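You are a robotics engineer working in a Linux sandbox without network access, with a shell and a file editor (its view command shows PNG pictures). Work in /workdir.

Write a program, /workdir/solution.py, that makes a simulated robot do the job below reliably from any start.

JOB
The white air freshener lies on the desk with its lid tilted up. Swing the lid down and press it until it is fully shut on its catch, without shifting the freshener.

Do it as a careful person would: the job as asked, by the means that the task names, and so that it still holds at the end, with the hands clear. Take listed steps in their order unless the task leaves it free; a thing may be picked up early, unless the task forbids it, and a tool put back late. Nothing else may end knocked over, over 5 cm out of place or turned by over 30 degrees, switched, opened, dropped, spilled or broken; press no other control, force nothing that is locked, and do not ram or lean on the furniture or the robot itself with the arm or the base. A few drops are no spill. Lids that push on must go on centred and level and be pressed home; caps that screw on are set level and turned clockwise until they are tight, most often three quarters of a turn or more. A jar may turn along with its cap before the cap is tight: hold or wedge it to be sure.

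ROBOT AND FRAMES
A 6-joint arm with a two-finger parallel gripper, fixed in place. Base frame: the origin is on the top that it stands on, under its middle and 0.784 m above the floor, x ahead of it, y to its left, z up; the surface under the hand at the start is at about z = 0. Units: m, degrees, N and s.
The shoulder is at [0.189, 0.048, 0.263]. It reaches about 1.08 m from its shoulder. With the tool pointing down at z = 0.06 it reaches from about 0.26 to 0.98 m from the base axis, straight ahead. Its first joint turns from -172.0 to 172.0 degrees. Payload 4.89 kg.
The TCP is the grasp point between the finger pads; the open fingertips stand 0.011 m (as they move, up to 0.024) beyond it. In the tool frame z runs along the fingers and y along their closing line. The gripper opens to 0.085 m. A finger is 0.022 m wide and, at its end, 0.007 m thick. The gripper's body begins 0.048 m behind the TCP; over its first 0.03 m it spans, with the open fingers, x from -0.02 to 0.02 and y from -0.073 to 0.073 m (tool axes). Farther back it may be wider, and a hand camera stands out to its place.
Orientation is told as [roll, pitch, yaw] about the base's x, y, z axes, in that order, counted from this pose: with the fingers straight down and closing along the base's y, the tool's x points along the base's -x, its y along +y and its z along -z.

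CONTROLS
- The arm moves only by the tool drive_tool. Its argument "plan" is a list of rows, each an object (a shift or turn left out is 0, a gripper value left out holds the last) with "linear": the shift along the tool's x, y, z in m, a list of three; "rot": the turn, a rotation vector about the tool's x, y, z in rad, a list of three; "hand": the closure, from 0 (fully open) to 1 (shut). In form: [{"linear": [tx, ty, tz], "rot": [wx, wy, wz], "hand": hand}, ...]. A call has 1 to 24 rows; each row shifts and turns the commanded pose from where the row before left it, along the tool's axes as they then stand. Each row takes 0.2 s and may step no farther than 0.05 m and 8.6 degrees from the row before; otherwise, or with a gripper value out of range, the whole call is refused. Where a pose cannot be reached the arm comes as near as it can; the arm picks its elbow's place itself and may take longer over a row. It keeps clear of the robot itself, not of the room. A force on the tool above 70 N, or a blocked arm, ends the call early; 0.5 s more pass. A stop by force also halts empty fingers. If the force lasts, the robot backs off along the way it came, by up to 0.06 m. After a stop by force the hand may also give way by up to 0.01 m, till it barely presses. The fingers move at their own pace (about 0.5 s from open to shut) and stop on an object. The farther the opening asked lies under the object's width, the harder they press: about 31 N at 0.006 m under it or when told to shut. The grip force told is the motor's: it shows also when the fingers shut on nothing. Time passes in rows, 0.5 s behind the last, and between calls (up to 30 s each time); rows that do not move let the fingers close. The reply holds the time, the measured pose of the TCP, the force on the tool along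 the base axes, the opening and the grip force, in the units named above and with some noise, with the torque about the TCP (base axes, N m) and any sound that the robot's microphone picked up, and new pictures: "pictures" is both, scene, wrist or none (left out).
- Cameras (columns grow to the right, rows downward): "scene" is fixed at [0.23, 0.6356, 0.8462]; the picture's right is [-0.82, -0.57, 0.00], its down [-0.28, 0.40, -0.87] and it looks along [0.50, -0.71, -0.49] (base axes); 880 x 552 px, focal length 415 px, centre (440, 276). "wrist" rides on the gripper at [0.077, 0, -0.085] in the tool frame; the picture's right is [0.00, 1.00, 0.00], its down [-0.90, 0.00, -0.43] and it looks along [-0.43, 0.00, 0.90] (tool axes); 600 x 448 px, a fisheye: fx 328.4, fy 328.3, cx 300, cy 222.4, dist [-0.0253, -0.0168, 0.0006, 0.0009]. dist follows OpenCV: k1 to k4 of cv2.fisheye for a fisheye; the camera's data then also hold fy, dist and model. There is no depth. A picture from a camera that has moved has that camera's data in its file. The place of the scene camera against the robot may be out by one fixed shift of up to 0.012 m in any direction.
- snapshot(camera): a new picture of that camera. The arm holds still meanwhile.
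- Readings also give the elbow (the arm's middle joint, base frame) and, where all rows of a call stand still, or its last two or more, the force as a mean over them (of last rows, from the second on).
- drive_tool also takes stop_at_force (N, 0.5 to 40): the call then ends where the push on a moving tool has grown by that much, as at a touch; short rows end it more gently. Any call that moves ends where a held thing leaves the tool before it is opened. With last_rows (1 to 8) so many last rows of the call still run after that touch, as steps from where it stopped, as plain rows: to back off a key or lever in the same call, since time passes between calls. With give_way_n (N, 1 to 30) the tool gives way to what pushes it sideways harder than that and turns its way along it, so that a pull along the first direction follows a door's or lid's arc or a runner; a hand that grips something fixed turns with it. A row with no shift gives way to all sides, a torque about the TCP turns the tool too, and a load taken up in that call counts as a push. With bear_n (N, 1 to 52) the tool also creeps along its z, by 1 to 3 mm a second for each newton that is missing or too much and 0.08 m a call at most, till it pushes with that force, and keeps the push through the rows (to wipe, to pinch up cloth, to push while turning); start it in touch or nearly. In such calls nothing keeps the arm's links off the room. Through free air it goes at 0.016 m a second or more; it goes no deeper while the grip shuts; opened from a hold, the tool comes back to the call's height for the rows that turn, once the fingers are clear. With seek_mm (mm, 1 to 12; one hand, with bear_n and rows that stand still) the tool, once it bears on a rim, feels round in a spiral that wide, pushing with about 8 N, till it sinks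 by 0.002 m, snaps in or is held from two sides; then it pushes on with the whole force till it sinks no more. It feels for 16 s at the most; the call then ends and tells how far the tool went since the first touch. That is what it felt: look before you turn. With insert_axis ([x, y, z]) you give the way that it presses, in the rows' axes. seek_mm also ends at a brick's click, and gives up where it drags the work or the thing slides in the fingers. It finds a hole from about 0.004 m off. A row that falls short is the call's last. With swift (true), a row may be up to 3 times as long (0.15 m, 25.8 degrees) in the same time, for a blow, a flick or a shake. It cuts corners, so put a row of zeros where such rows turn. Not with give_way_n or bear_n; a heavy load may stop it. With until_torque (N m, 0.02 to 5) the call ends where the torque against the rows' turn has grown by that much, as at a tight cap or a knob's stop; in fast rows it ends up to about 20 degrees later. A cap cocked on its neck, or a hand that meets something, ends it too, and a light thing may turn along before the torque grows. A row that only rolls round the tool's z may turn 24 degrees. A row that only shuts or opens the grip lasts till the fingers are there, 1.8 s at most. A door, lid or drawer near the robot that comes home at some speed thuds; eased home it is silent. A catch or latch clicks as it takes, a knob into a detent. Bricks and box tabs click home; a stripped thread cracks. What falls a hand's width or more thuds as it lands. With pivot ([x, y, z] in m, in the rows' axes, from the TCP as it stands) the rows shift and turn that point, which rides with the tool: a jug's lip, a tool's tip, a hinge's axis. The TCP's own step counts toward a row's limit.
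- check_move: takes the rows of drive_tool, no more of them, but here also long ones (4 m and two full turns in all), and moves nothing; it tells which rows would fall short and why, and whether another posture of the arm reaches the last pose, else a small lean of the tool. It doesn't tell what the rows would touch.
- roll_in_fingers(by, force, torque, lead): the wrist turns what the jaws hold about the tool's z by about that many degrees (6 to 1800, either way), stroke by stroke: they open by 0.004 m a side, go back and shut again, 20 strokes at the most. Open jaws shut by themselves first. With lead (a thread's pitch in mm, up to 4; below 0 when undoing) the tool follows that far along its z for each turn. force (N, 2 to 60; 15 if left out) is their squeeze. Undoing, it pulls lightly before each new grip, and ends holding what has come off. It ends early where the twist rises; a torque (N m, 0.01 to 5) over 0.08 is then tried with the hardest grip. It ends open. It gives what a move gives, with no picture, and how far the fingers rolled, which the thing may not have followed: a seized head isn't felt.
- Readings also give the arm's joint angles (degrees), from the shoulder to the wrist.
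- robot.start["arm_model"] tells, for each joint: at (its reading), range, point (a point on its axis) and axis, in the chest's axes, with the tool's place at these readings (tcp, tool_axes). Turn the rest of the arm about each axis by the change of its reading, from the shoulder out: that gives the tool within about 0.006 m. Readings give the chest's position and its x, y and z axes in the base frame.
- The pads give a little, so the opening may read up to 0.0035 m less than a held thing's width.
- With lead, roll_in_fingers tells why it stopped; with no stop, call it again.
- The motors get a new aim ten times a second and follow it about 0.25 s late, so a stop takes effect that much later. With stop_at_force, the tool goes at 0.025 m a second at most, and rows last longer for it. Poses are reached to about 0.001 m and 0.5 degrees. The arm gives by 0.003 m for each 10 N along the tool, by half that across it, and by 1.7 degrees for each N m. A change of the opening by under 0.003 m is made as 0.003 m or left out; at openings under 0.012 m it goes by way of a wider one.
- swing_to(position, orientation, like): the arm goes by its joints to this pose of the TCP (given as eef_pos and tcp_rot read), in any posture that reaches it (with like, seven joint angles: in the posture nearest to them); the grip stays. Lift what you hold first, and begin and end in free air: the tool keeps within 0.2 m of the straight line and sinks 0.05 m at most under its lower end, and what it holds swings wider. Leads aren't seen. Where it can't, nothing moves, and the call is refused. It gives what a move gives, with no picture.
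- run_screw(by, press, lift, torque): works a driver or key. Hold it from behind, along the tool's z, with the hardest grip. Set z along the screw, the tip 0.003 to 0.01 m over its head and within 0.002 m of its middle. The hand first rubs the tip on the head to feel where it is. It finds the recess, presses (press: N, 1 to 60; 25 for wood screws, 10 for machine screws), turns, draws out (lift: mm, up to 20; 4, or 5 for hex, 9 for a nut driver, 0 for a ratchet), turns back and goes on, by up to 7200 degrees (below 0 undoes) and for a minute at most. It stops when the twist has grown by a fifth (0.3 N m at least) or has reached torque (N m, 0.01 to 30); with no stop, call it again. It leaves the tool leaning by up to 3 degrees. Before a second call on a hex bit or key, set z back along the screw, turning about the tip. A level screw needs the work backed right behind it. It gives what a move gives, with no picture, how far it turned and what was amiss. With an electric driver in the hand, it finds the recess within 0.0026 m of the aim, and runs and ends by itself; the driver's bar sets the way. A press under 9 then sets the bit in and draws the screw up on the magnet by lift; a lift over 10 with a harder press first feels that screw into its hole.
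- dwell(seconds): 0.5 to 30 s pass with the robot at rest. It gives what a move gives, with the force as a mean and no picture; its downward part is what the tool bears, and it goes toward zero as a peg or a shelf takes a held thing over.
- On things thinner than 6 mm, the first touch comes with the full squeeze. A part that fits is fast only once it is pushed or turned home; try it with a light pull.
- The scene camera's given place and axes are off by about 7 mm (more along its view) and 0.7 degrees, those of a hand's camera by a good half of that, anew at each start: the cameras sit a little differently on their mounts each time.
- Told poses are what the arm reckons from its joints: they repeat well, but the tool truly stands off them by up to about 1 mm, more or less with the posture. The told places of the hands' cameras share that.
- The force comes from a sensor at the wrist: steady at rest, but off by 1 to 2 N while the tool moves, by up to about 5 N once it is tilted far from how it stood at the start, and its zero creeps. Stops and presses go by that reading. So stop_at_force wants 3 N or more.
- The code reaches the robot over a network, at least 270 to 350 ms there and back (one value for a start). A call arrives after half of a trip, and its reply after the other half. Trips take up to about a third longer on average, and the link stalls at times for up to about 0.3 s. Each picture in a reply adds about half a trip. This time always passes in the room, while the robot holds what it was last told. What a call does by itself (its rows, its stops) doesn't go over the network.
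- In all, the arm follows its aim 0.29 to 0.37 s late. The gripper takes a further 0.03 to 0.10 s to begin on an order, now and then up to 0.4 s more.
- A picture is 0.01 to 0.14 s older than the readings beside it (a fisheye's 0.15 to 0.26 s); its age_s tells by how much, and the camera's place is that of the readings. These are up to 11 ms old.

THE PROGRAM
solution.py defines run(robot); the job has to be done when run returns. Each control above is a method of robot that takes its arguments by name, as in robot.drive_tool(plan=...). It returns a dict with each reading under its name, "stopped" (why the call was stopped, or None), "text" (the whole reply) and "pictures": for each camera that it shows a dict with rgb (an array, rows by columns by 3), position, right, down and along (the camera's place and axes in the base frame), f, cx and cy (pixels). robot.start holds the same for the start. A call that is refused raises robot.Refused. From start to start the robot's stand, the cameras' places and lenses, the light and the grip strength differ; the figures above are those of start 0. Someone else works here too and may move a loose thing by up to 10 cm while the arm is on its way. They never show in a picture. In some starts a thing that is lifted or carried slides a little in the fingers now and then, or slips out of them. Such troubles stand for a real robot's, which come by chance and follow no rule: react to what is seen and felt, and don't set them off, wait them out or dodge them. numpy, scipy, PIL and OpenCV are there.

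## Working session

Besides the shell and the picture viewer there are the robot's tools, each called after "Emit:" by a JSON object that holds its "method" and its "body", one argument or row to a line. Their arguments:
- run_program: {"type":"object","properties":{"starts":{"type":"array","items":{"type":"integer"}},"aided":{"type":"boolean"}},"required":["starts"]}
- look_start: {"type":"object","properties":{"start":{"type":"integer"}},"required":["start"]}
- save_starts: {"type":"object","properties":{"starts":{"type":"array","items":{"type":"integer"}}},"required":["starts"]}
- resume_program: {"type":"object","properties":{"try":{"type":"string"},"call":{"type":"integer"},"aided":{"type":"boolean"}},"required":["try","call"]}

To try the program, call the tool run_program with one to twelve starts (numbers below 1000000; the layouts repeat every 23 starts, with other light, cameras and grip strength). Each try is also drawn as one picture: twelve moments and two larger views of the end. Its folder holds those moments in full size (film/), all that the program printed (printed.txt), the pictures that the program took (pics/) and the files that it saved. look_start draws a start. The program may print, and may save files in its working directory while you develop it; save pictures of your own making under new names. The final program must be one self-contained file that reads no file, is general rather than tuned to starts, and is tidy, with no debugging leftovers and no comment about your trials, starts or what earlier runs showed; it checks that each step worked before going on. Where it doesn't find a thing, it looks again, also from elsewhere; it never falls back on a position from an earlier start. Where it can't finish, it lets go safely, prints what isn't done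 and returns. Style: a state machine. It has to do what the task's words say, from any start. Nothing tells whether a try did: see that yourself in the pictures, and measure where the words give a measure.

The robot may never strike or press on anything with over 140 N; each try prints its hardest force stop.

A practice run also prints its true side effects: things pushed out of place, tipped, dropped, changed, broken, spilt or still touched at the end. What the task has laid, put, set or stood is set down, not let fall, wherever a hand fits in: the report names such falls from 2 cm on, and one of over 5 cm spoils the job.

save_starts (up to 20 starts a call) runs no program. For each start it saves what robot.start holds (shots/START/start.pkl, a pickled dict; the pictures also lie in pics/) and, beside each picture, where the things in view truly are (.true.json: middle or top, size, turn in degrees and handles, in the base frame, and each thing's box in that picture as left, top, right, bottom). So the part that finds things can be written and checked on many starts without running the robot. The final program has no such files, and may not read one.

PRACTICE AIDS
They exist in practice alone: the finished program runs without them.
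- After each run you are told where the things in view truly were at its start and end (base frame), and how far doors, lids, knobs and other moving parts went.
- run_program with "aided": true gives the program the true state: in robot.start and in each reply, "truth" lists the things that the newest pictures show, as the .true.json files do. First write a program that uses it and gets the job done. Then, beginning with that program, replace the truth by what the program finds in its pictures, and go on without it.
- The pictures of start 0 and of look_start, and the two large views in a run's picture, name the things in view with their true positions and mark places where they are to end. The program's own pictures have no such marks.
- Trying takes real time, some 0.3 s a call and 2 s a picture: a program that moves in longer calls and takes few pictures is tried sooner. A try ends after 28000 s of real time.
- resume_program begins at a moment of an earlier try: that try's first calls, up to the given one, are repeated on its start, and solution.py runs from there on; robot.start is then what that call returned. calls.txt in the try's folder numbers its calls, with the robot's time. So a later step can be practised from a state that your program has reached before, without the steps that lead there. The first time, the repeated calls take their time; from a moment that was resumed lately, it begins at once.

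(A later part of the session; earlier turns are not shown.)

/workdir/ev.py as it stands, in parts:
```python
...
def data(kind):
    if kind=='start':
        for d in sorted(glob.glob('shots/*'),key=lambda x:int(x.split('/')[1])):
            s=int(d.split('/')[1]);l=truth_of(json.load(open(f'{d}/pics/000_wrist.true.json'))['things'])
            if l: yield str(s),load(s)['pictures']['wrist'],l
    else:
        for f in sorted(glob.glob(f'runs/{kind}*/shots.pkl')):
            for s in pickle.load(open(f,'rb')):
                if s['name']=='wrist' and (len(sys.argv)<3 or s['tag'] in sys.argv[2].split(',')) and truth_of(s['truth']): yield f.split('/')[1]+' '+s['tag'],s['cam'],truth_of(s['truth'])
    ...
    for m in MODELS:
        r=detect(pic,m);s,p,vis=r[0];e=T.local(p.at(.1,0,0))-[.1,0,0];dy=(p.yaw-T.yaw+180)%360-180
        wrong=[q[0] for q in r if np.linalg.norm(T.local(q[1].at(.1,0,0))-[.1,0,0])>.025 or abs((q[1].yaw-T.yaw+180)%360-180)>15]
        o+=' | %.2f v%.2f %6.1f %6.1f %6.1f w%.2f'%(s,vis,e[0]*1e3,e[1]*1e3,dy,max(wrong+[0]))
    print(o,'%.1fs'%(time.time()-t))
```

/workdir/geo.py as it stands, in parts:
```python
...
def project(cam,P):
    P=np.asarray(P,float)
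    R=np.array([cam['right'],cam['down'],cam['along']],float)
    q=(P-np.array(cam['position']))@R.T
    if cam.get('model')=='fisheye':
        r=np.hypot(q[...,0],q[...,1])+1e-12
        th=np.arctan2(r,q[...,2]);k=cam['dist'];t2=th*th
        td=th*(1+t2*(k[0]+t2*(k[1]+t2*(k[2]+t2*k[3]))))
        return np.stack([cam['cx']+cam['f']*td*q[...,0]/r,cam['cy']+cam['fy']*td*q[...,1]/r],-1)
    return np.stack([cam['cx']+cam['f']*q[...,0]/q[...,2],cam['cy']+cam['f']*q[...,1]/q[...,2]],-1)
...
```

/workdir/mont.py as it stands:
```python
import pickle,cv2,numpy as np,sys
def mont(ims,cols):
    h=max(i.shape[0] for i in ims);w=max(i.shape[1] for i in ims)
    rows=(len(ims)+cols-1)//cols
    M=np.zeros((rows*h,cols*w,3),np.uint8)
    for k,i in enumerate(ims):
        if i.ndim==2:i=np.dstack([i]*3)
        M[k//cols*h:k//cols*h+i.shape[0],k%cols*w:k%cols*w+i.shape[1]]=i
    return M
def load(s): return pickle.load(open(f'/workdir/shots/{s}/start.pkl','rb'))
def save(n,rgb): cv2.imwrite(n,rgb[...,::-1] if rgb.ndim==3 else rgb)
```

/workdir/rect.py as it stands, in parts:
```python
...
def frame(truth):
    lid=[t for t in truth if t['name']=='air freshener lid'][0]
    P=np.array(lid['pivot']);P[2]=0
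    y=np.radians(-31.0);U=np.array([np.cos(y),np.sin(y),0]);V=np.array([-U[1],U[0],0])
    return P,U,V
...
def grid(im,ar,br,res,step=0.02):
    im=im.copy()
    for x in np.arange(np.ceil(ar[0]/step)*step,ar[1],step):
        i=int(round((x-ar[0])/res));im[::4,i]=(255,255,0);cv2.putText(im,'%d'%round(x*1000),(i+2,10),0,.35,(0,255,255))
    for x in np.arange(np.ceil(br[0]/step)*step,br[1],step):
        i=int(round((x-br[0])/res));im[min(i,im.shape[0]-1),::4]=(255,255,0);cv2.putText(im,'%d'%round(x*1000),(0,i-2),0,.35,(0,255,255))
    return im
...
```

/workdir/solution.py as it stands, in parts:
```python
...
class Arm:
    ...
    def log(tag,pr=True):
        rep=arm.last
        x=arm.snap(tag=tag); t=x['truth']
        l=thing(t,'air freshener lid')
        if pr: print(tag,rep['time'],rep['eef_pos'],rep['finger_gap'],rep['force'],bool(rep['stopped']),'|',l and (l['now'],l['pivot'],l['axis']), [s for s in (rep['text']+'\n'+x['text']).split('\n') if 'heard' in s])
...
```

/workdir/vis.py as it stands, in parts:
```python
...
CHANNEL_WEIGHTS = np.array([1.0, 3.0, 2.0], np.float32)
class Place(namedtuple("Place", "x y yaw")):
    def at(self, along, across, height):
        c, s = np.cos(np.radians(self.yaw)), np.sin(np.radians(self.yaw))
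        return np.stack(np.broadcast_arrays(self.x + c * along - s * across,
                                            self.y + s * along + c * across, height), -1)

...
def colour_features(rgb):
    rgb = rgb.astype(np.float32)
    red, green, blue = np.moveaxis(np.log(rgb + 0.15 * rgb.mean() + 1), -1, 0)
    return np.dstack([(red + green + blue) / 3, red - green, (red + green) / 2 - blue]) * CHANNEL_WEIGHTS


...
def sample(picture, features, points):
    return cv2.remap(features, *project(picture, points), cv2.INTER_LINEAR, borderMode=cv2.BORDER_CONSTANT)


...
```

```bash
cd /workdir; cat > show.py <<'E'
from ev import *;from mont import *
sys.argv=sys.argv[:1]
D=[d for d in data('006') if d[0].split()[1] in('ring-45','ring-15') or d[0] in ('006_start0 view','006_start0 down_view','006_start0 down_close')]+[d for d in data('start') if d[0] in('6','12','15')]
ims=[]
for n,pic,l in D:
    T=Place(*l['pivot'][:2],-31.0)
    u,v=np.meshgrid(np.arange(-.05,.24,.001),np.arange(-.06,.06,.001))
    P=T.at(u,v,.038)
    f=sample(pic,colour_features(cv2.GaussianBlur(pic['rgb'],(0,0),.7)),P)/CHANNEL_WEIGHTS
    rgb=sample(pic,pic['rgb'],P);rgb=np.clip(rgb*(230/np.percentile(rgb,99)),0,255).astype(np.uint8).copy()
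    cv2.putText(rgb,n,(0,10),0,.35,(255,255,0))
    ims+=[rgb,np.clip(128+f[...,1]*300,0,255).astype(np.uint8),np.clip(128+f[...,2]*400,0,255).astype(np.uint8)]
save('v/a.png',mont(ims,6))
E
python3 show.py
```

```text
(no output)
```

View /workdir/v/a.png

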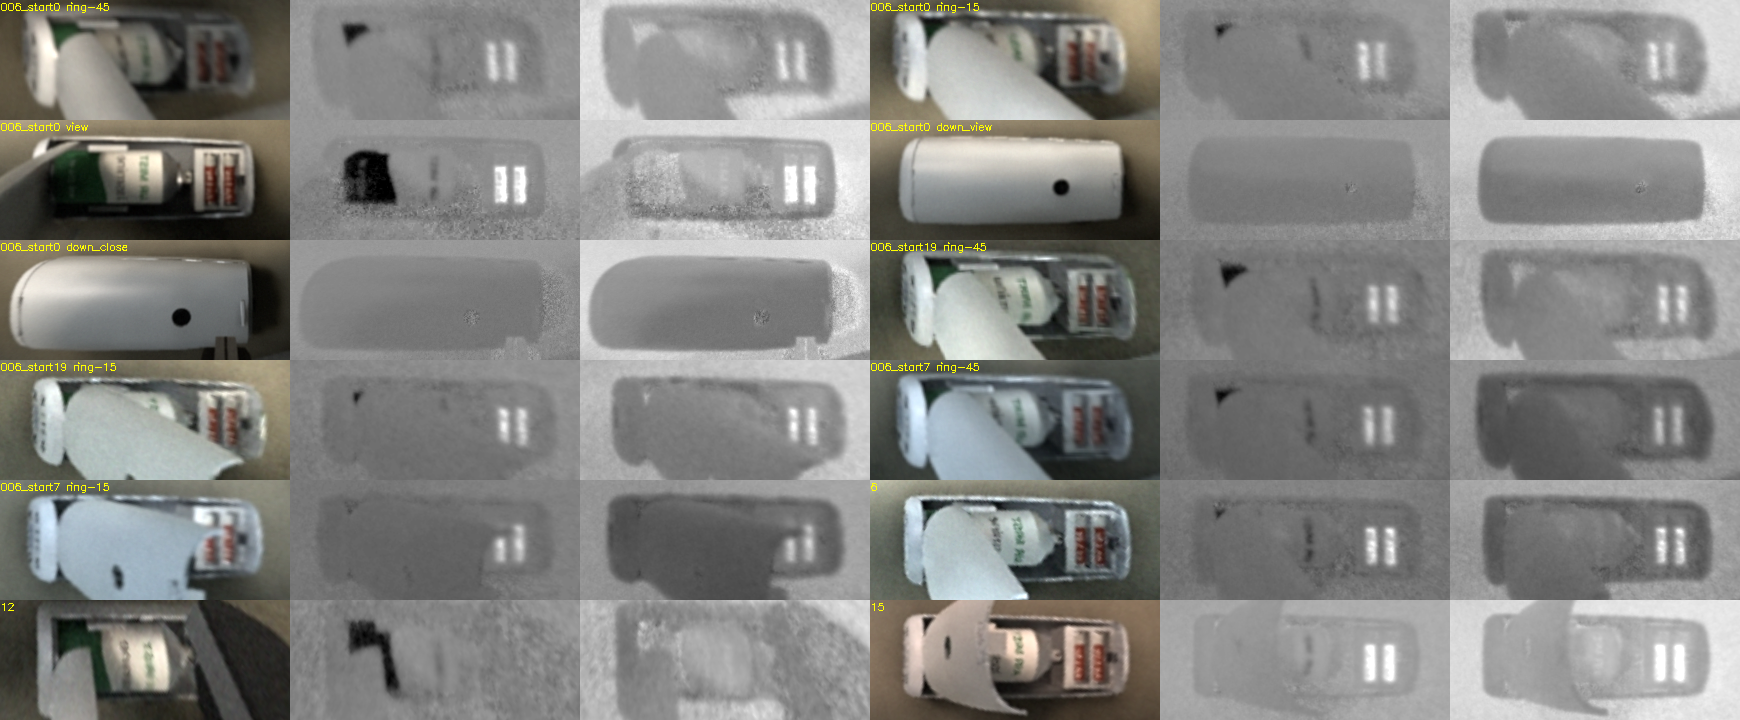

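```bash
cd /workdir; cat > vis.py <<'E'
from collections import namedtuple

import cv2
import numpy as np
from scipy.optimize import minimize

# The freshener in its own frame: u runs from the hinge to the catch, v across, z up from the desk.
SECTIONS = [(-0.013, 0.034, 0.062), (-0.004, 0.0415, 0.068), (0.11, 0.0415, 0.068),
            (0.188, 0.037, 0.061), (0.199, 0.031, 0.055)]  # u, half width, top
HINGE_HEIGHT, RIM_HEIGHT, LID_LENGTH = 0.068, 0.04, 0.19
BATTERIES, SPRAY_HOLE = (0.161, 0.181), 0.139
LID_UP, LID_DOWN = 92.0, 0.0

# Pictures are compared in three channels: brightness, red against green, yellow against blue.
BRIGHT, REDNESS, WARMTH = range(3)
DESK, WHITE, BLACK = (0.0, 0.06, 0.2), (1.0, 0.0, 0.0), (0.0, 0.0, 0.0)
GREEN, RED = (0.0, -0.5, 0.1), (0.0, 0.5, 0.4)

# The drawing of the freshener lies in the plane of its rim. Each cue is a channel and a window of it.
CELL = 0.002
GRID_U, GRID_V = np.arange(-18, 112) * CELL, np.arange(-32, 33) * CELL


def window(u0, u1, half_width):
    return (slice(*np.searchsorted(GRID_V, [-half_width, half_width])), slice(*np.searchsorted(GRID_U, [u0, u1])))


OUTLINE = (WARMTH, window(-0.035, 0.221, 0.063))
CUES = {LID_UP: [OUTLINE, (REDNESS, window(0.139, 0.203, 0.033))],
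        LID_DOWN: [OUTLINE, (BRIGHT, window(0.119, 0.159, 0.021))]}


class Place(namedtuple("Place", "x y yaw")):
    """A frame on the desk: its origin in the base frame and its heading in degrees."""

    def at(self, u, v, z):
        c, s = np.cos(np.radians(self.yaw)), np.sin(np.radians(self.yaw))
        return np.stack(np.broadcast_arrays(self.x + c * u - s * v, self.y + s * u + c * v, z), -1)

    def local(self, point):
        return Place(0.0, 0.0, -self.yaw).at(point[0] - self.x, point[1] - self.y, point[2])


Sighting = namedtuple("Sighting", "score lid place")


def shell(u0, u1):
    """Points on the shut freshener's skin between two stations along it."""
    stations = np.array(SECTIONS)
    turn = np.linspace(0, 2 * np.pi, 24, endpoint=False)
    round_v, round_z = (np.sign(f(turn)) * np.abs(f(turn)) ** 0.6 for f in (np.cos, np.sin))
    points = []
    for u in [u0, u1] + [u for u in stations[:, 0] if u0 < u < u1]:
        half_width, top = (np.interp(u, stations[:, 0], stations[:, k]) for k in (1, 2))
        points += [(u, half_width * v, 0.034 + (top - 0.034) * z) for v, z in zip(round_v, round_z)]
    return np.array(points)


def solids(lid):
    """The freshener as coloured convex solids, in the order in which they cover each other."""
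    turn = np.linspace(0, 2 * np.pi, 16, endpoint=False)
    body = shell(SECTIONS[0][0], SECTIONS[-1][0])
    if lid == LID_DOWN:
        return [(WHITE, body), (BLACK, [(SPRAY_HOLE + 0.008 * np.cos(t), 0.008 * np.sin(t), 0.065) for t in turn])]
    cover = shell(0.002, LID_LENGTH)
    u, v, z = cover[cover[:, 2] >= RIM_HEIGHT].T
    c, s, z = np.cos(np.radians(lid)), np.sin(np.radians(lid)), z - HINGE_HEIGHT
    return [(WHITE, np.minimum(body, [1, 1, RIM_HEIGHT])),
            (WHITE, shell(0.194, SECTIONS[-1][0])),
            (GREEN, [(u, 0.025 * np.cos(t), 0.032 + 0.024 * abs(np.sin(t))) for u in (0.004, 0.056) for t in turn]),
            *[(RED, [(middle + du, v, 0.033) for du in (-0.006, 0.006) for v in (-0.014, 0.023)]) for middle in BATTERIES],
            (WHITE, shell(SECTIONS[0][0], 0.0)),
            (WHITE, np.column_stack([c * u - s * z, v, HINGE_HEIGHT + s * u + c * z]))]


def draw(lid, eye):
    """What a camera at eye (in the freshener's frame) should see, laid out on the grid."""
    fine = 4
    drawing = np.full((fine * len(GRID_V), fine * len(GRID_U), 3), DESK, np.float32)
    for colour, points in solids(lid):
        rays = np.array(points) - eye
        flat = eye[:2] + rays[:, :2] * (RIM_HEIGHT - eye[2]) / np.minimum(rays[:, 2:], -0.01)
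        corners = fine * ((flat - (GRID_U[0], GRID_V[0])) / CELL + 0.5) - 0.5
        cv2.fillConvexPoly(drawing, cv2.convexHull(np.rint(corners).astype(np.int32)), colour)
    return cv2.GaussianBlur(cv2.resize(drawing, (len(GRID_U), len(GRID_V)), interpolation=cv2.INTER_AREA), (0, 0), 0.8)


class View:
    """A picture of the wrist camera, searched for the freshener."""

    def __init__(self, picture):
        self.picture = picture
        self.eye = np.array(picture["position"], float)
        rgb = cv2.GaussianBlur(picture["rgb"].astype(np.float32), (0, 0), 1.0)
        red, green, blue = np.moveaxis(np.log(rgb + 0.15 * rgb.mean() + 1), -1, 0)
        self.channels = np.dstack([(red + green + blue) / 3, red - green, (red + green) / 2 - blue])

    def rectify(self, place, us, vs):
        """The picture as it falls on a grid in the plane of the freshener's rim."""
        camera = self.picture
        rays = place.at(us[None, :], vs[:, None], RIM_HEIGHT) - self.eye
        x, y, z = (rays @ np.asarray(camera[axis]) for axis in ("right", "down", "along"))
        radius = np.hypot(x, y) + 1e-9
        angle = np.arctan2(radius, z)
        scale = angle * np.polyval([*camera["dist"][::-1], 1.0], angle ** 2) / radius
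        columns, rows = camera["cx"] + camera["f"] * scale * x, camera["cy"] + camera["fy"] * scale * y
        return cv2.remap(self.channels, columns.astype(np.float32), rows.astype(np.float32), cv2.INTER_LINEAR,
                         borderMode=cv2.BORDER_REPLICATE)

    def guesses(self, lid, count=8):
        """The likeliest places, from sliding a plan view of the freshener over the desk at every heading."""
        steps = np.arange(-300, 301) * CELL
        top = self.rectify(Place(*self.eye[:2], 0.0), steps, steps)
        plan = draw(lid, np.array([0.1, 0.0, 10.0]))
        found = []
        for yaw in range(-180, 180, 10):
            turned = cv2.warpAffine(top, cv2.getRotationMatrix2D((300, 300), yaw, 1), top.shape[:2])
            scores = agreement(turned, plan, CUES[lid])
            row, column = np.unravel_index(scores.argmax(), scores.shape)
            x, y, _ = Place(*self.eye[:2], yaw).at(steps[column] - GRID_U[0], steps[row] - GRID_V[0], 0.0)
            found.append((scores[row, column], Place(x, y, yaw)))
        return [place for _, place in sorted(found, reverse=True)[:count]]

    def fit(self, lid, guess):
        """The best match near a guess."""
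        drawing = draw(lid, guess.local(self.eye))

        def moved(step):
            x, y, _ = guess.at(SPRAY_HOLE + step[0], step[1], 0.0)
            yaw = guess.yaw + np.degrees(step[2] / SPRAY_HOLE)
            return Place(*Place(x, y, yaw).at(-SPRAY_HOLE, 0.0, 0.0)[:2], yaw)

        best = minimize(lambda step: -agreement(self.rectify(moved(step), GRID_U, GRID_V), drawing, CUES[lid])[0, 0],
                        np.zeros(3), method="Nelder-Mead",
                        options={"initial_simplex": 0.005 * np.eye(4, 3, -1), "xatol": 2e-4, "fatol": 1e-3})
        return Sighting(-best.fun, lid, moved(best.x))


def agreement(image, drawing, cues, least_contrast=0.015):
    """For each offset of the drawing on the image, the geometric mean of the cues' correlations."""
    rows, columns = np.subtract(image.shape[:2], drawing.shape[:2]) + 1
    product = 1.0
    for channel, (vs, us) in cues:
        wanted = drawing[vs, us, channel] - drawing[vs, us, channel].mean()
        shown = np.ascontiguousarray(image[vs.start:vs.stop + rows - 1, us.start:us.stop + columns - 1, channel])
        mean, square = (cv2.blur(a, wanted.shape[::-1], anchor=(0, 0))[:rows, :columns] for a in (shown, shown ** 2))
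        spread = np.sqrt(np.maximum(square - mean ** 2, 0) + least_contrast ** 2)
        covariance = cv2.matchTemplate(shown, wanted, cv2.TM_CCORR) / wanted.size
        product = product * np.maximum(covariance / (spread * (wanted.std() + 1e-3)), 0.01)
    return product ** (1 / len(cues))

MODELS = LID_UP, LID_DOWN
def detect(picture, lid):
    v=View(picture)
    return sorted((v.fit(lid, v.fit(lid, g).place) for g in v.guesses(lid)), reverse=True)
E
sed -i 's/s,p,vis=r\[0\]/s,_,p=r[0]/; s/q\[1\]/q[2]/g; s/%.2f v%.2f /%.2f /; s/(s,vis,/(s,/' ev.py
python3 ev.py start; python3 ev.py 006 ring-45,ring-15,view,over,down_view,down_close,shut_close,shut_view
```

```text
0 lid 92 | 0.76   -2.9   -6.5    1.3 w0.35 | 0.53 -130.7 -547.9 -145.1 w0.53 2.7s
1 lid 92 | 0.90    4.6    2.5    1.4 w0.09 | 0.58   -1.7  -32.2  -23.7 w0.58 2.8s
2 lid 92 | 0.50   -1.5   37.6   26.0 w0.50 | 0.58   71.0    9.4   -2.3 w0.58 2.9s
3 lid 92 | 0.85   -1.8    3.6    1.6 w0.09 | 0.48  -51.0  -47.6  174.2 w0.48 2.8s
4 lid 92 | 0.90    1.0    0.8    0.6 w0.40 | 0.50  -43.0    1.1  178.0 w0.50 2.5s
5 lid 92 | 0.41  119.8  -48.2  -49.7 w0.41 | 0.68  -27.5  -23.0  -19.4 w0.68 2.7s
6 lid 92 | 0.91    2.1    1.5    0.3 w0.49 | 0.55  -77.9   -3.8 -113.7 w0.55 2.7s
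7 lid 92 | 0.89   -1.5   -1.8    0.9 w0.45 | 0.48  -48.0   -2.8  179.9 w0.48 2.6s
8 lid 92 | 0.89    1.5   -2.2    0.1 w0.49 | 0.54  -19.2  -10.0 -174.2 w0.54 2.5s
9 lid 92 | 0.83    0.9   -3.0    1.6 w0.51 | 0.65 -115.7 -586.5   36.2 w0.65 2.5s
10 lid 92 | 0.89    1.7   -6.9    1.6 w0.38 | 0.59   -6.7  -40.1  -23.7 w0.59 2.7s
11 lid 92 | 0.86   -5.2    5.7   -1.1 w0.61 | 0.62   36.9  143.8  -18.3 w0.62 2.8s
12 lid 92 | 0.45   80.3 -248.9 -108.9 w0.45 | 0.57  -88.2 -582.2   61.4 w0.57 2.9s
13 lid 92 | 0.70   -2.4    0.5   -0.8 w0.46 | 0.59    8.2  -23.2  -16.0 w0.59 2.8s
14 lid 92 | 0.85   -3.0   -0.4    2.2 w0.09 | 0.59  -71.2 -638.1   35.8 w0.59 2.7s
15 lid 92 | 0.91    1.0   -2.9    0.4 w0.51 | 0.57  -59.4    9.1   24.6 w0.57 2.4s
16 lid 92 | 0.90    2.6   -0.8   -0.1 w0.45 | 0.60  -29.4    2.2  177.8 w0.60 2.5s
17 lid 92 | 0.89    7.7   -1.1    0.7 w0.47 | 0.51 -125.9   77.6  105.6 w0.51 2.6s
18 lid 92 | 0.89    1.3    3.7    0.4 w0.48 | 0.61  -15.4   -0.4  177.7 w0.61 2.7s
19 lid 92 | 0.84    4.4    5.4   -0.8 w0.61 | 0.45 -396.9  149.4  111.6 w0.45 2.7s
20 lid 92 | 0.90    8.5    3.7   -0.3 w0.52 | 0.58  -14.6   -2.7 -174.3 w0.58 2.6s
21 lid 92 | 0.89   -0.4    2.0    0.5 w0.43 | 0.51  -45.6    2.5  179.7 w0.51 2.8s
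22 lid 92 | 0.85    4.7   -5.1   -1.4 w0.61 | 0.53   74.6  -38.4   90.1 w0.53 2.8s
23 lid 92 | 0.81   -4.2    3.2    2.2 w0.48 | 0.50   20.7 -577.5   64.0 w0.50 2.7s
24 lid 92 | 0.90   -2.3   -2.4    0.4 w0.48 | 0.55  -18.2   -3.1 -180.0 w0.55 2.8s
25 lid 92 | 0.90    0.3   -3.3   -0.1 w0.39 | 0.50 -183.3 -532.7   44.8 w0.50 3.0s
26 lid 92 | 0.85   -0.3   -2.2   -0.9 w0.40 | 0.56   28.3  -31.7  -15.9 w0.56 3.0s
27 lid 92 | 0.90   -2.7   -0.4    1.5 w0.32 | 0.63  -19.8   -7.6 -177.6 w0.63 3.2s
28 lid 92 | 0.45  -69.5   -0.3  179.4 w0.45 | 0.67   39.7  -13.5 -162.6 w0.67 2.9s
29 lid 92 | 0.91   -0.7   -1.1    1.3 w0.38 | 0.57  -22.4   -9.5 -176.2 w0.57 2.7s
30 lid 92 | 0.90    1.8    1.0    1.1 w0.46 | 0.56   -6.7  -32.1  -23.9 w0.56 3.2s
31 lid 92 | 0.79   -4.7   -1.5    2.4 w0.61 | 0.52 -136.8 -551.9   41.1 w0.52 2.7s
32 lid 92 | 0.88    0.3   -5.8   -1.0 w0.43 | 0.45  -57.9  -23.7 -151.9 w0.45 3.0s
33 lid 92 | 0.84   -1.2    3.9   -1.1 w0.46 | 0.62  -40.1  -21.1  -28.8 w0.62 2.7s
34 lid 92 | 0.92    5.3   -0.5    0.7 w0.45 | 0.59  -11.9   -2.0 -178.8 w0.59 2.9s
35 lid 92 | 0.90   -1.2   -3.8    0.7 w0.33 | 0.63  -17.6   -8.3  177.9 w0.63 2.9s
36 lid 92 | 0.89   -9.6   -1.9   -0.1 w0.48 | 0.60  -46.5   52.7 -131.8 w0.60 2.8s
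37 lid 92 | 0.43   90.7 -206.6  122.4 w0.43 | 0.75   40.6    8.2    0.7 w0.75 2.7s
38 lid 92 | 0.88    7.3    2.8    0.8 w0.41 | 0.60   -9.5   -0.4 -179.8 w0.60 2.6s
39 lid 92 | 0.92    2.7    3.6    1.2 w0.41 | 0.68   -3.5   -0.0    1.7 w0.52 2.4s
006_start0 ring-45 lid 92 | 0.83   -6.2   -3.0    0.5 w0.47 | 0.52   24.4  -12.8   -5.4 w0.52 2.9s
006_start0 ring-15 lid 92 | 0.85   -5.6   -4.2    0.3 w0.59 | 0.62    0.1   62.5   85.7 w0.62 2.7s
006_start0 view lid 92 | 0.87    0.5   -0.4    0.7 w0.54 | 0.60 -131.6  183.0  162.8 w0.60 2.5s
006_start0 over lid 92 | 0.88   -0.5   -0.2    0.5 w0.52 | 0.50 -120.1 -215.2   90.9 w0.50 2.7s
006_start0 down_view lid  2 | 0.44   53.9   -2.3   -3.4 w0.44 | 0.91   -1.1    0.5    0.2 w0.52 2.7s
006_start0 down_close lid  2 | 0.43  -80.9  164.3  -19.0 w0.43 | 0.92   -1.4    2.1    1.2 w0.61 2.9s
006_start0 shut_close lid -0 | 0.43  220.7  248.7 -106.2 w0.43 | 0.92   -0.4    0.4    0.3 w0.61 3.0s
006_start0 shut_view lid -0 | 0.45 -156.2  181.3  131.9 w0.45 | 0.91   -1.3   -0.4   -0.2 w0.53 2.8s
006_start19 ring-45 lid 92 | 0.88    4.8   -1.1    1.2 w0.45 | 0.55  -71.5  -13.0 -120.4 w0.55 2.8s
006_start19 ring-15 lid 92 | 0.88    4.8    1.8   -0.1 w0.56 | 0.65   -1.2   75.3 -142.9 w0.65 3.1s
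006_start19 view lid 92 | 0.88    1.1    4.1    0.5 w0.49 | 0.58 -189.9  234.0  -72.5 w0.58 3.1s
006_start19 over lid 92 | 0.87    0.3    4.2    0.1 w0.49 | 0.51 -432.5 -258.9   80.6 w0.51 3.1s
006_start19 down_view lid  2 | 0.43 -217.5  358.8 -139.7 w0.43 | 0.91   -2.0    3.7    0.3 w0.52 2.6s
006_start19 down_close lid  2 | 0.50  -99.5  345.9  -61.6 w0.50 | 0.91   -2.3    3.6    1.6 w0.61 2.6s
006_start19 shut_close lid -0 | 0.50  253.2  339.0 -130.7 w0.50 | 0.90   -1.4    2.2    0.6 w0.61 2.8s
006_start19 shut_view lid -0 | 0.40  -70.7    7.0  175.4 w0.40 | 0.91   -2.0    2.4   -0.1 w0.52 2.7s
006_start7 ring-45 lid 92 | 0.90    0.3    1.5    0.0 w0.48 | 0.53  -76.2   -7.1 -121.7 w0.53 2.9s
006_start7 ring-15 lid 92 | 0.84    1.5   -1.1    0.3 w0.00 | 0.64  -15.7   52.9 -139.2 w0.64 2.9s
006_start7 view lid 92 | 0.90    3.0   -2.0    0.7 w0.40 | 0.56 -116.9   19.0  -38.1 w0.56 2.9s
006_start7 over lid 92 | 0.89    3.8   -2.5    0.9 w0.38 | 0.46  -57.9  -20.1 -151.9 w0.46 2.7s
006_start7 down_view lid  2 | 0.40   60.1   -3.8   -1.1 w0.40 | 0.95    0.3   -2.2    0.4 w0.53 2.7s
006_start7 down_close lid  2 | 0.51  288.6  351.9 -138.4 w0.51 | 0.92   -4.5   -0.1    1.2 w0.59 3.1s
006_start7 shut_close lid -0 | 0.50  272.5  359.9 -119.4 w0.50 | 0.92   -2.2   -1.1    0.4 w0.59 2.7s
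006_start7 shut_view lid -0 | 0.40   59.8   -4.5   -2.5 w0.40 | 0.94   -0.4   -2.6   -0.3 w0.54 2.6s
```

```bash
cd /workdir; cat > solution.py <<'E'
"""Shuts the lid of the air freshener that lies open on the desk.

The wrist camera finds the freshener by matching a drawing of it. The shut fingertips then tip the
lid over from behind, follow its arc down and press its free end until the catch takes.
Lengths are in metres, angles in degrees and forces in newtons.
"""
from collections import Counter, namedtuple
from enum import Enum, auto

import cv2
import numpy as np
from scipy.optimize import minimize
from scipy.spatial.transform import Rotation

# The freshener in its own frame: u runs from the hinge to the catch, v across, z up from the desk.
SECTIONS = [(-0.013, 0.034, 0.062), (-0.004, 0.0415, 0.068), (0.11, 0.0415, 0.068),
            (0.188, 0.037, 0.061), (0.199, 0.031, 0.055)]  # u, half width, top
AXIS_HEIGHT, RIM_HEIGHT, HINGE_HEIGHT, LID_LENGTH = 0.034, 0.04, 0.068, 0.19
MIDDLE, SPRAY_HOLE, BATTERIES = 0.093, 0.139, (0.161, 0.181)
LID_UP, LID_DOWN = 92.0, 0.0

# Pictures are compared in three channels: brightness, red against green, yellow against blue.
BRIGHTNESS, REDNESS, WARMTH = range(3)
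DESK, WHITE, BLACK = (0.0, 0.06, 0.2), (1.0, 0.0, 0.0), (0.0, 0.0, 0.0)
GREEN, RED = (0.0, -0.5, 0.1), (0.0, 0.5, 0.4)
CELL = 0.002
GRID_U, GRID_V = np.arange(-18, 112) * CELL, np.arange(-32, 33) * CELL
# What tells the freshener from other things: channel, first u, last u and half width of a window.
OUTLINE = (WARMTH, -0.035, 0.221, 0.063)
CUES = {LID_UP: [OUTLINE, (REDNESS, 0.139, 0.203, 0.033)],
        LID_DOWN: [OUTLINE, (BRIGHTNESS, 0.119, 0.159, 0.021)]}
SURE_MATCH, FAIR_MATCH = 0.78, 0.65

# The hand crosses the desk on a ring close to its own base, well away from the furniture.
RING_RADIUS, RING_HEIGHT = 0.30, 0.44
LOOKOUTS = [(bearing, height) for height in (RING_HEIGHT, 0.56) for bearing in (-15, -45, 15, 45)]
FINGERTIP = 0.024  # how far the shut fingertips stand beyond the TCP
OVERHEAD, HOVER = 0.315, 0.115  # fingertip heights: clear of the raised lid, and of the lowered one
SWING_RADIUS = 0.165
PRESS_POINT, SHUT_HEIGHT = 0.16, 0.061  # where the lid is pressed, and its height there when shut
CATCH_TRAVEL = 0.005  # how much higher it rests on a catch that has not taken
GUARD_FORCE, PRESS_FORCES = 6, (10, 16, 24)
MAX_VISITS = 6


class Place(namedtuple("Place", "x y yaw")):
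    """A frame on the desk: its origin and heading in the base frame."""

    def at(self, u, v, z):
        c, s = np.cos(np.radians(self.yaw)), np.sin(np.radians(self.yaw))
        return np.stack(np.broadcast_arrays(self.x + c * u - s * v, self.y + s * u + c * v, z), -1)

    def local(self, point):
        return Place(0.0, 0.0, -self.yaw).at(point[0] - self.x, point[1] - self.y, point[2])

    def distance(self, other):
        """How far apart two places of the freshener are, at whichever end is worse."""
        ends = np.array([0.0, LID_LENGTH])
        return np.linalg.norm(self.at(ends, 0.0, 0.0) - other.at(ends, 0.0, 0.0), axis=1).max()


Sighting = namedtuple("Sighting", "score lid place")


def wrap(angle):
    return (angle + 180) % 360 - 180


def shell(first, last):
    """Points on the skin of the shut freshener between two values of u."""
    stations, half_widths, tops = np.array(SECTIONS).T
    turn = np.linspace(0, 2 * np.pi, 24, endpoint=False)
    oval_v, oval_z = (np.sign(f(turn)) * np.abs(f(turn)) ** 0.6 for f in (np.cos, np.sin))
    points = []
    for u in [first, last, *stations[(stations > first) & (stations < last)]]:
        half_width, top = np.interp(u, stations, half_widths), np.interp(u, stations, tops)
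        points += [(u, half_width * v, AXIS_HEIGHT + (top - AXIS_HEIGHT) * z) for v, z in zip(oval_v, oval_z)]
    return np.array(points)


def about_hinge(angle, reach, above):
    """The u and z of a point that turns with the lid, reach out from the hinge and above its back."""
    c, s = np.cos(np.radians(angle)), np.sin(np.radians(angle))
    return c * reach - s * above, HINGE_HEIGHT + s * reach + c * above


def solids(lid):
    """The freshener as coloured convex solids, each covering those before it."""
    first, last = SECTIONS[0][0], SECTIONS[-1][0]
    circle = [(np.cos(t), np.sin(t)) for t in np.linspace(0, 2 * np.pi, 16, endpoint=False)]
    if lid == LID_DOWN:
        hole = [(SPRAY_HOLE + 0.008 * c, 0.008 * s, 0.065) for c, s in circle]
        return [(WHITE, shell(first, last)), (BLACK, hole)]
    tray = np.minimum(shell(first, last), [np.inf, np.inf, RIM_HEIGHT])
    can_band = [(u, 0.025 * c, 0.032 + 0.024 * abs(s)) for u in (0.004, 0.056) for c, s in circle]
    labels = [[(u + du, v, 0.033) for du in (-0.006, 0.006) for v in (-0.014, 0.023)] for u in BATTERIES]
    cover = shell(0.002, LID_LENGTH)
    reach, v, z = cover[cover[:, 2] >= RIM_HEIGHT].T
    u, z = about_hinge(lid, reach, z - HINGE_HEIGHT)
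    return [(WHITE, tray), (WHITE, shell(0.194, last)), (GREEN, can_band), *[(RED, label) for label in labels],
            (WHITE, shell(first, 0.0)), (WHITE, np.column_stack([u, v, z]))]


def draw(lid, eye):
    """The freshener as seen from eye (in its own frame), laid out on the grid at the height of its rim."""
    fine = 4
    drawing = np.full((fine * len(GRID_V), fine * len(GRID_U), 3), DESK, np.float32)
    for colour, points in solids(lid):
        rays = np.array(points) - eye
        flat = eye[:2] + rays[:, :2] * (RIM_HEIGHT - eye[2]) / np.minimum(rays[:, 2:], -0.01)
        corners = fine * ((flat - (GRID_U[0], GRID_V[0])) / CELL + 0.5) - 0.5
        cv2.fillConvexPoly(drawing, cv2.convexHull(np.rint(corners).astype(np.int32)), colour)
    drawing = cv2.resize(drawing, (len(GRID_U), len(GRID_V)), interpolation=cv2.INTER_AREA)
    return cv2.GaussianBlur(drawing, (0, 0), 0.8)


def agreement(image, drawing, cues, least_contrast=0.015):
    """For each offset of the drawing on the image, the geometric mean of the cues' correlations."""
    rows, columns = np.subtract(image.shape[:2], drawing.shape[:2]) + 1
    product = 1.0
    for channel, first, last, half_width in cues:
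        left, right = np.searchsorted(GRID_U, [first, last])
        top, bottom = np.searchsorted(GRID_V, [-half_width, half_width])
        wanted = drawing[top:bottom, left:right, channel]
        wanted = wanted - wanted.mean()
        shown = np.ascontiguousarray(image[top:bottom + rows - 1, left:right + columns - 1, channel])
        mean, square = (cv2.blur(a, wanted.shape[::-1], anchor=(0, 0))[:rows, :columns] for a in (shown, shown ** 2))
        spread = np.sqrt(np.maximum(square - mean ** 2, 0) + least_contrast ** 2)
        covariance = cv2.matchTemplate(shown, wanted, cv2.TM_CCORR) / wanted.size
        product = product * np.maximum(covariance / (spread * (wanted.std() + 1e-3)), 0.01)
    return product ** (1 / len(cues))


class View:
    """One picture of the wrist camera, in which the freshener is looked for."""

    def __init__(self, picture):
        self.camera = picture
        self.eye = np.array(picture["position"], float)
        rgb = cv2.GaussianBlur(picture["rgb"].astype(np.float32), (0, 0), 1.0)
        red, green, blue = np.moveaxis(np.log(rgb + 0.15 * rgb.mean() + 1), -1, 0)
        self.channels = np.dstack([(red + green + blue) / 3, red - green, (red + green) / 2 - blue])

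    def find(self, expected=None):
        """The freshener's sighting, or None. Where it was expected, a fair match is enough."""
        found = [self.fit(lid, expected) for lid in CUES] if expected else []
        if not found or max(found).score < SURE_MATCH:
            found += [self.fit(lid, guess) for lid in CUES for guess in self.guesses(lid)]
        best = max(found)
        best = self.fit(best.lid, best.place)
        as_expected = expected and best.place.distance(expected) < 0.015
        return best if best.score >= (FAIR_MATCH if as_expected else SURE_MATCH) else None

    def guesses(self, lid, count=8, span=300):
        """The likeliest places, from sliding a plan of the freshener over the desk at every heading."""
        steps = np.arange(-span, span + 1) * CELL
        desk = self.rectify(Place(*self.eye[:2], 0.0), steps, steps)
        plan = draw(lid, np.array([MIDDLE, 0.0, 10.0]))
        ranked = []
        for yaw in range(-180, 180, 10):
            turned = cv2.warpAffine(desk, cv2.getRotationMatrix2D((span, span), yaw, 1), desk.shape[:2])
            scores = agreement(turned, plan, CUES[lid])
            row, column = np.unravel_index(scores.argmax(), scores.shape)
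            x, y, _ = Place(*self.eye[:2], yaw).at(steps[column] - GRID_U[0], steps[row] - GRID_V[0], 0.0)
            ranked.append((scores[row, column], Place(x, y, yaw)))
        return [place for _, place in sorted(ranked, reverse=True)[:count]]

    def fit(self, lid, guess):
        """The best match near a guess."""
        drawing = draw(lid, guess.local(self.eye))

        def moved(step):
            x, y, _ = guess.at(SPRAY_HOLE + step[0], step[1], 0.0)
            yaw = wrap(guess.yaw + np.degrees(step[2] / SPRAY_HOLE))
            return Place(*Place(x, y, yaw).at(-SPRAY_HOLE, 0.0, 0.0)[:2], yaw)

        def mismatch(step):
            return -agreement(self.rectify(moved(step), GRID_U, GRID_V), drawing, CUES[lid])[0, 0]

        best = minimize(mismatch, np.zeros(3), method="Nelder-Mead",
                        options={"initial_simplex": 0.005 * np.eye(4, 3, -1), "xatol": 2e-4, "fatol": 1e-3})
        return Sighting(-best.fun, lid, moved(best.x))

    def rectify(self, place, us, vs):
        """The fisheye picture as it falls on a level grid at the height of the freshener's rim."""
        camera = self.camera
        rays = place.at(us[None, :], vs[:, None], RIM_HEIGHT) - self.eye
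        x, y, z = (rays @ np.asarray(camera[axis]) for axis in ("right", "down", "along"))
        radius = np.hypot(x, y) + 1e-9
        angle = np.arctan2(radius, z)
        scale = angle * np.polyval([*camera["dist"][::-1], 1.0], angle ** 2) / radius
        columns, rows = camera["cx"] + camera["f"] * scale * x, camera["cy"] + camera["fy"] * scale * y
        return cv2.remap(self.channels, columns.astype(np.float32), rows.astype(np.float32),
                         cv2.INTER_LINEAR, borderMode=cv2.BORDER_REPLICATE)


class Blocked(Exception):
    """A move through what should have been free air did not arrive."""


class Hand:
    """Moves the fingertips, pointing straight down. A pose is their position and the hand's yaw."""

    def __init__(self, robot):
        self.robot = robot
        self.reading = robot.start
        self.closure = 0.0
        self.base = np.add(robot.start["chest position"], robot.start["arm_model"]["point"][0])[:2]

    @property
    def tip(self):
        return np.subtract(self.reading["eef_pos"], [0, 0, FINGERTIP])

    @property
    def yaw(self):
        return self.reading["tcp_rot"][2]

    @staticmethod
    def orientation(roll_pitch_yaw):
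        return Rotation.from_euler("xyz", roll_pitch_yaw, degrees=True) * Rotation.from_rotvec([0, np.pi, 0])

    def drive(self, poses, step, stop_force=None):
        """Goes through the poses in straight lines. Returns the points passed and all that was told."""
        rows, points = [], [self.tip]
        facing = self.orientation(self.reading["tcp_rot"])
        for target, yaw in poses:
            shift = target - points[-1]
            turn = (facing.inv() * self.orientation([0, 0, yaw])).as_rotvec()
            count = int(max(np.linalg.norm(shift) / step, np.linalg.norm(turn) / np.radians(6))) + 1
            for _ in range(count):
                rows.append({"linear": facing.inv().apply(shift / count).tolist(),
                             "rot": (turn / count).tolist(), "hand": self.closure})
                facing = facing * Rotation.from_rotvec(turn / count)
                points.append(points[-1] + shift / count)
        options = {"stop_at_force": stop_force} if stop_force else {}
        told = ""
        for first in range(0, len(rows), 24):
            self.reading = self.robot.drive_tool(plan=rows[first:first + 24], **options)
            told += self.reading["text"]
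            if self.reading["stopped"]:
                break
        return np.array(points), told

    def move(self, poses, guarded=False):
        """Goes through free air. If something is in the way, backs off the way it came and raises Blocked."""
        points, _ = self.drive(poses, 0.01 if guarded else 0.025, GUARD_FORCE if guarded else None)
        reason = self.reading["stopped"]
        if reason or np.linalg.norm(self.tip - points[-1]) > 0.01:
            reached = np.linalg.norm(points - self.tip, axis=1).argmin()
            self.drive([(points[max(reached - 3, 0)], self.yaw)], 0.01)
            raise Blocked(reason or "the hand fell short of its goal")

    def at_height(self, z):
        return np.array([*self.tip[:2], z]), self.yaw

    def rise(self):
        if self.tip[2] < OVERHEAD - 0.01:
            self.move([self.at_height(OVERHEAD)])

    def bearing_of(self, point):
        x, y = point[:2] - self.base
        return np.degrees(np.arctan2(y, x))

    def go_round(self, bearing, height=RING_HEIGHT):
        """Draws in to the ring and follows it to a bearing, where the camera looks outward."""
        self.rise()
        count = int(abs(bearing - self.bearing_of(self.tip)) / 5) + 2
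        bearings = np.linspace(self.bearing_of(self.tip), bearing, count)
        yaws = np.linspace(self.yaw, bearing, count)
        self.move([(Place(*self.base, b).at(RING_RADIUS, 0.0, height), yaw) for b, yaw in zip(bearings, yaws)])

    def press(self, lowest, force):
        """Presses straight down. Returns whether it met that force, and whether something clicked."""
        _, told = self.drive([self.at_height(lowest)], 0.001, force)
        return bool(self.reading["stopped"]), "click" in told

    def lift_force_at(self, z):
        """The steady upward force on the fingertips at a height."""
        self.drive([self.at_height(z)], 0.002)
        self.reading = self.robot.dwell(seconds=1.0)
        return self.reading.get("mean force", self.reading["force"])[2]


class State(Enum):
    SEARCH = auto()
    APPROACH = auto()
    INSPECT = auto()
    SWING = auto()
    PRESS = auto()
    TEST_CATCH = auto()
    CONFIRM = auto()
    DONE = auto()
    FAILED = auto()


class Job:
    """The state machine. Each state's method does its step, checks it and returns the next state."""

    def __init__(self, robot):
        self.robot = robot
        self.hand = Hand(robot)
        self.place = None
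        self.place_before_touch = None
        self.pressed_height = None
        self.presses = 0
        self.undone = "the freshener was not found"

    def run(self):
        steps = {State.SEARCH: self.search, State.APPROACH: self.approach, State.INSPECT: self.inspect,
                 State.SWING: self.swing, State.PRESS: self.press, State.TEST_CATCH: self.test_catch,
                 State.CONFIRM: self.confirm}
        state, visits = State.SEARCH, Counter()
        while state in steps and visits[state] < MAX_VISITS:
            visits[state] += 1
            try:
                state = steps[state]()
            except (Blocked, self.robot.Refused) as trouble:
                print(f"{state.name} was interrupted: {trouble}")
                state = State.SEARCH if state in (State.SEARCH, State.APPROACH) else State.INSPECT
        if state is not State.DONE:
            self.give_up()

    def look(self, picture=None):
        """Updates the freshener's place. Returns the lid's state (None if unseen) and how far it was off."""
        picture = picture or self.robot.snapshot(camera="wrist")["pictures"]["wrist"]
        sighting = View(picture).find(self.place)
        if sighting is None:
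            return None, np.inf
        offset = sighting.place.distance(self.place) if self.place else 0.0
        self.place = sighting.place
        return sighting.lid, offset

    def pose(self, u, z):
        """A pose over the freshener's midline, with the camera to one side for a clear view."""
        yaw = min((wrap(self.place.yaw + turn) for turn in (90, -90)), key=lambda y: abs(wrap(y - self.hand.yaw)))
        return self.place.at(u, 0.0, z), yaw

    def search(self):
        """Looks for the freshener from where the hand is, then from one lookout after another."""
        self.place, self.hand.closure = None, 0.0
        self.look()
        for bearing, height in LOOKOUTS:
            if self.place:
                break
            self.hand.go_round(bearing, height)
            self.look()
        return State.APPROACH if self.place else State.FAILED

    def approach(self):
        """Goes round to face the freshener, then straight out to a point above it."""
        self.undone = "the hand could not get to the freshener"
        self.hand.go_round(self.hand.bearing_of(self.place.at(MIDDLE, 0.0, 0.0)))
        self.hand.closure = 1.0
        self.hand.move([self.pose(MIDDLE, OVERHEAD)], guarded=True)
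        return State.INSPECT

    def inspect(self):
        """Looks from straight above and decides what the lid needs."""
        self.hand.rise()
        self.hand.move([self.pose(MIDDLE, OVERHEAD)], guarded=True)
        lid, offset = self.look()
        if lid is None:
            return State.SEARCH
        if offset > 0.025:
            return State.INSPECT
        if lid == LID_UP or self.place_before_touch is None:
            self.place_before_touch = self.place
        return State.SWING if lid == LID_UP else State.PRESS

    def swing(self):
        """Comes down behind the lid, tips it over and follows its arc, so that it cannot stay halfway."""
        self.undone = "the lid is still up"
        u, z = about_hinge(LID_UP, SWING_RADIUS, 0.04)
        self.hand.move([self.pose(u, OVERHEAD), self.pose(u, z)], guarded=True)
        lid, offset = self.look()
        if lid == LID_UP and offset < 0.012:
            arc = [about_hinge(angle, SWING_RADIUS, 0.008) for angle in np.linspace(LID_UP + 3, 10, 14)]
            self.hand.move([self.pose(u, z) for u, z in arc], guarded=True)
        return State.INSPECT

    def press(self):
        """Presses the lid's free end straight down, harder at each attempt."""
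        self.undone = "the lid is down, but not shut on its catch"
        self.hand.move([self.pose(PRESS_POINT, HOVER)], guarded=True)
        lid, offset = self.look()
        if lid != LID_DOWN or offset > 0.012:
            return State.INSPECT
        self.hand.move([self.pose(PRESS_POINT, SHUT_HEIGHT + 0.015)], guarded=True)
        force = PRESS_FORCES[min(self.presses, len(PRESS_FORCES) - 1)]
        self.presses += 1
        firm, clicked = self.hand.press(SHUT_HEIGHT - 0.008, force)
        self.pressed_height = self.hand.tip[2]
        print(f"Pressed with {force} N down to {1000 * self.pressed_height:.1f} mm, "
              f"{'with' if clicked else 'without'} a click.")
        if firm and (clicked or self.pressed_height < SHUT_HEIGHT + CATCH_TRAVEL / 2):
            return State.TEST_CATCH
        return State.INSPECT

    def test_catch(self):
        """Lets go and feels just above the shut lid: one that has sprung back pushes on the fingertips."""
        free = self.hand.lift_force_at(self.pressed_height + 2.5 * CATCH_TRAVEL)
        close = self.hand.lift_force_at(self.pressed_height + 0.5 * CATCH_TRAVEL)
        return State.CONFIRM if close - free < 1.2 else State.INSPECT

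    def confirm(self):
        """With the hand clear, checks that the lid is down and the freshener where it was."""
        self.undone = "the catch took, but the shut lid could not be confirmed by sight"
        self.hand.rise()
        self.hand.move([self.pose(MIDDLE, OVERHEAD)], guarded=True)
        lid, _ = self.look()
        if lid != LID_DOWN:
            return State.INSPECT
        shift = self.place.distance(self.place_before_touch)
        print("The lid is shut on its catch.", "The freshener is where it was." if shift < 0.008 else
              f"Not as asked: the freshener lies {1000 * shift:.0f} mm from where it was.")
        return State.DONE

    def give_up(self):
        try:
            self.hand.rise()
        except (Blocked, self.robot.Refused) as trouble:
            print(f"The hand could not rise clear: {trouble}")
        print(f"Not done: {self.undone}.")


def run(robot):
    Job(robot).run()
E
cp solution.py clean.py
cat > mkdbg.py <<'E'
import sys
s=open('/workdir/clean.py').read()
s+='''

_SHOTS=[]
_find=View.find
def _f(self,expected=None):
    r=_find(self,expected)
    print('  see',np.round(self.eye,3),r and (round(float(r.score),2),r.lid,np.round(r.place,4).tolist()),'off',r and expected and round(1000*r.place.distance(expected),1))
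    return r
View.find=_f
_lf=Hand.lift_force_at
def _l(self,z):
    r=_lf(self,z);print('  feel',round(z,4),round(self.tip[2],4),r,'mean force' in self.reading);return r
Hand.lift_force_at=_l
'''
s+=open(sys.argv[1]).read() if len(sys.argv)>1 else ''
open('/workdir/solution.py','w').write(s)
E
python3 mkdbg.py
```

```text
(no output)
```

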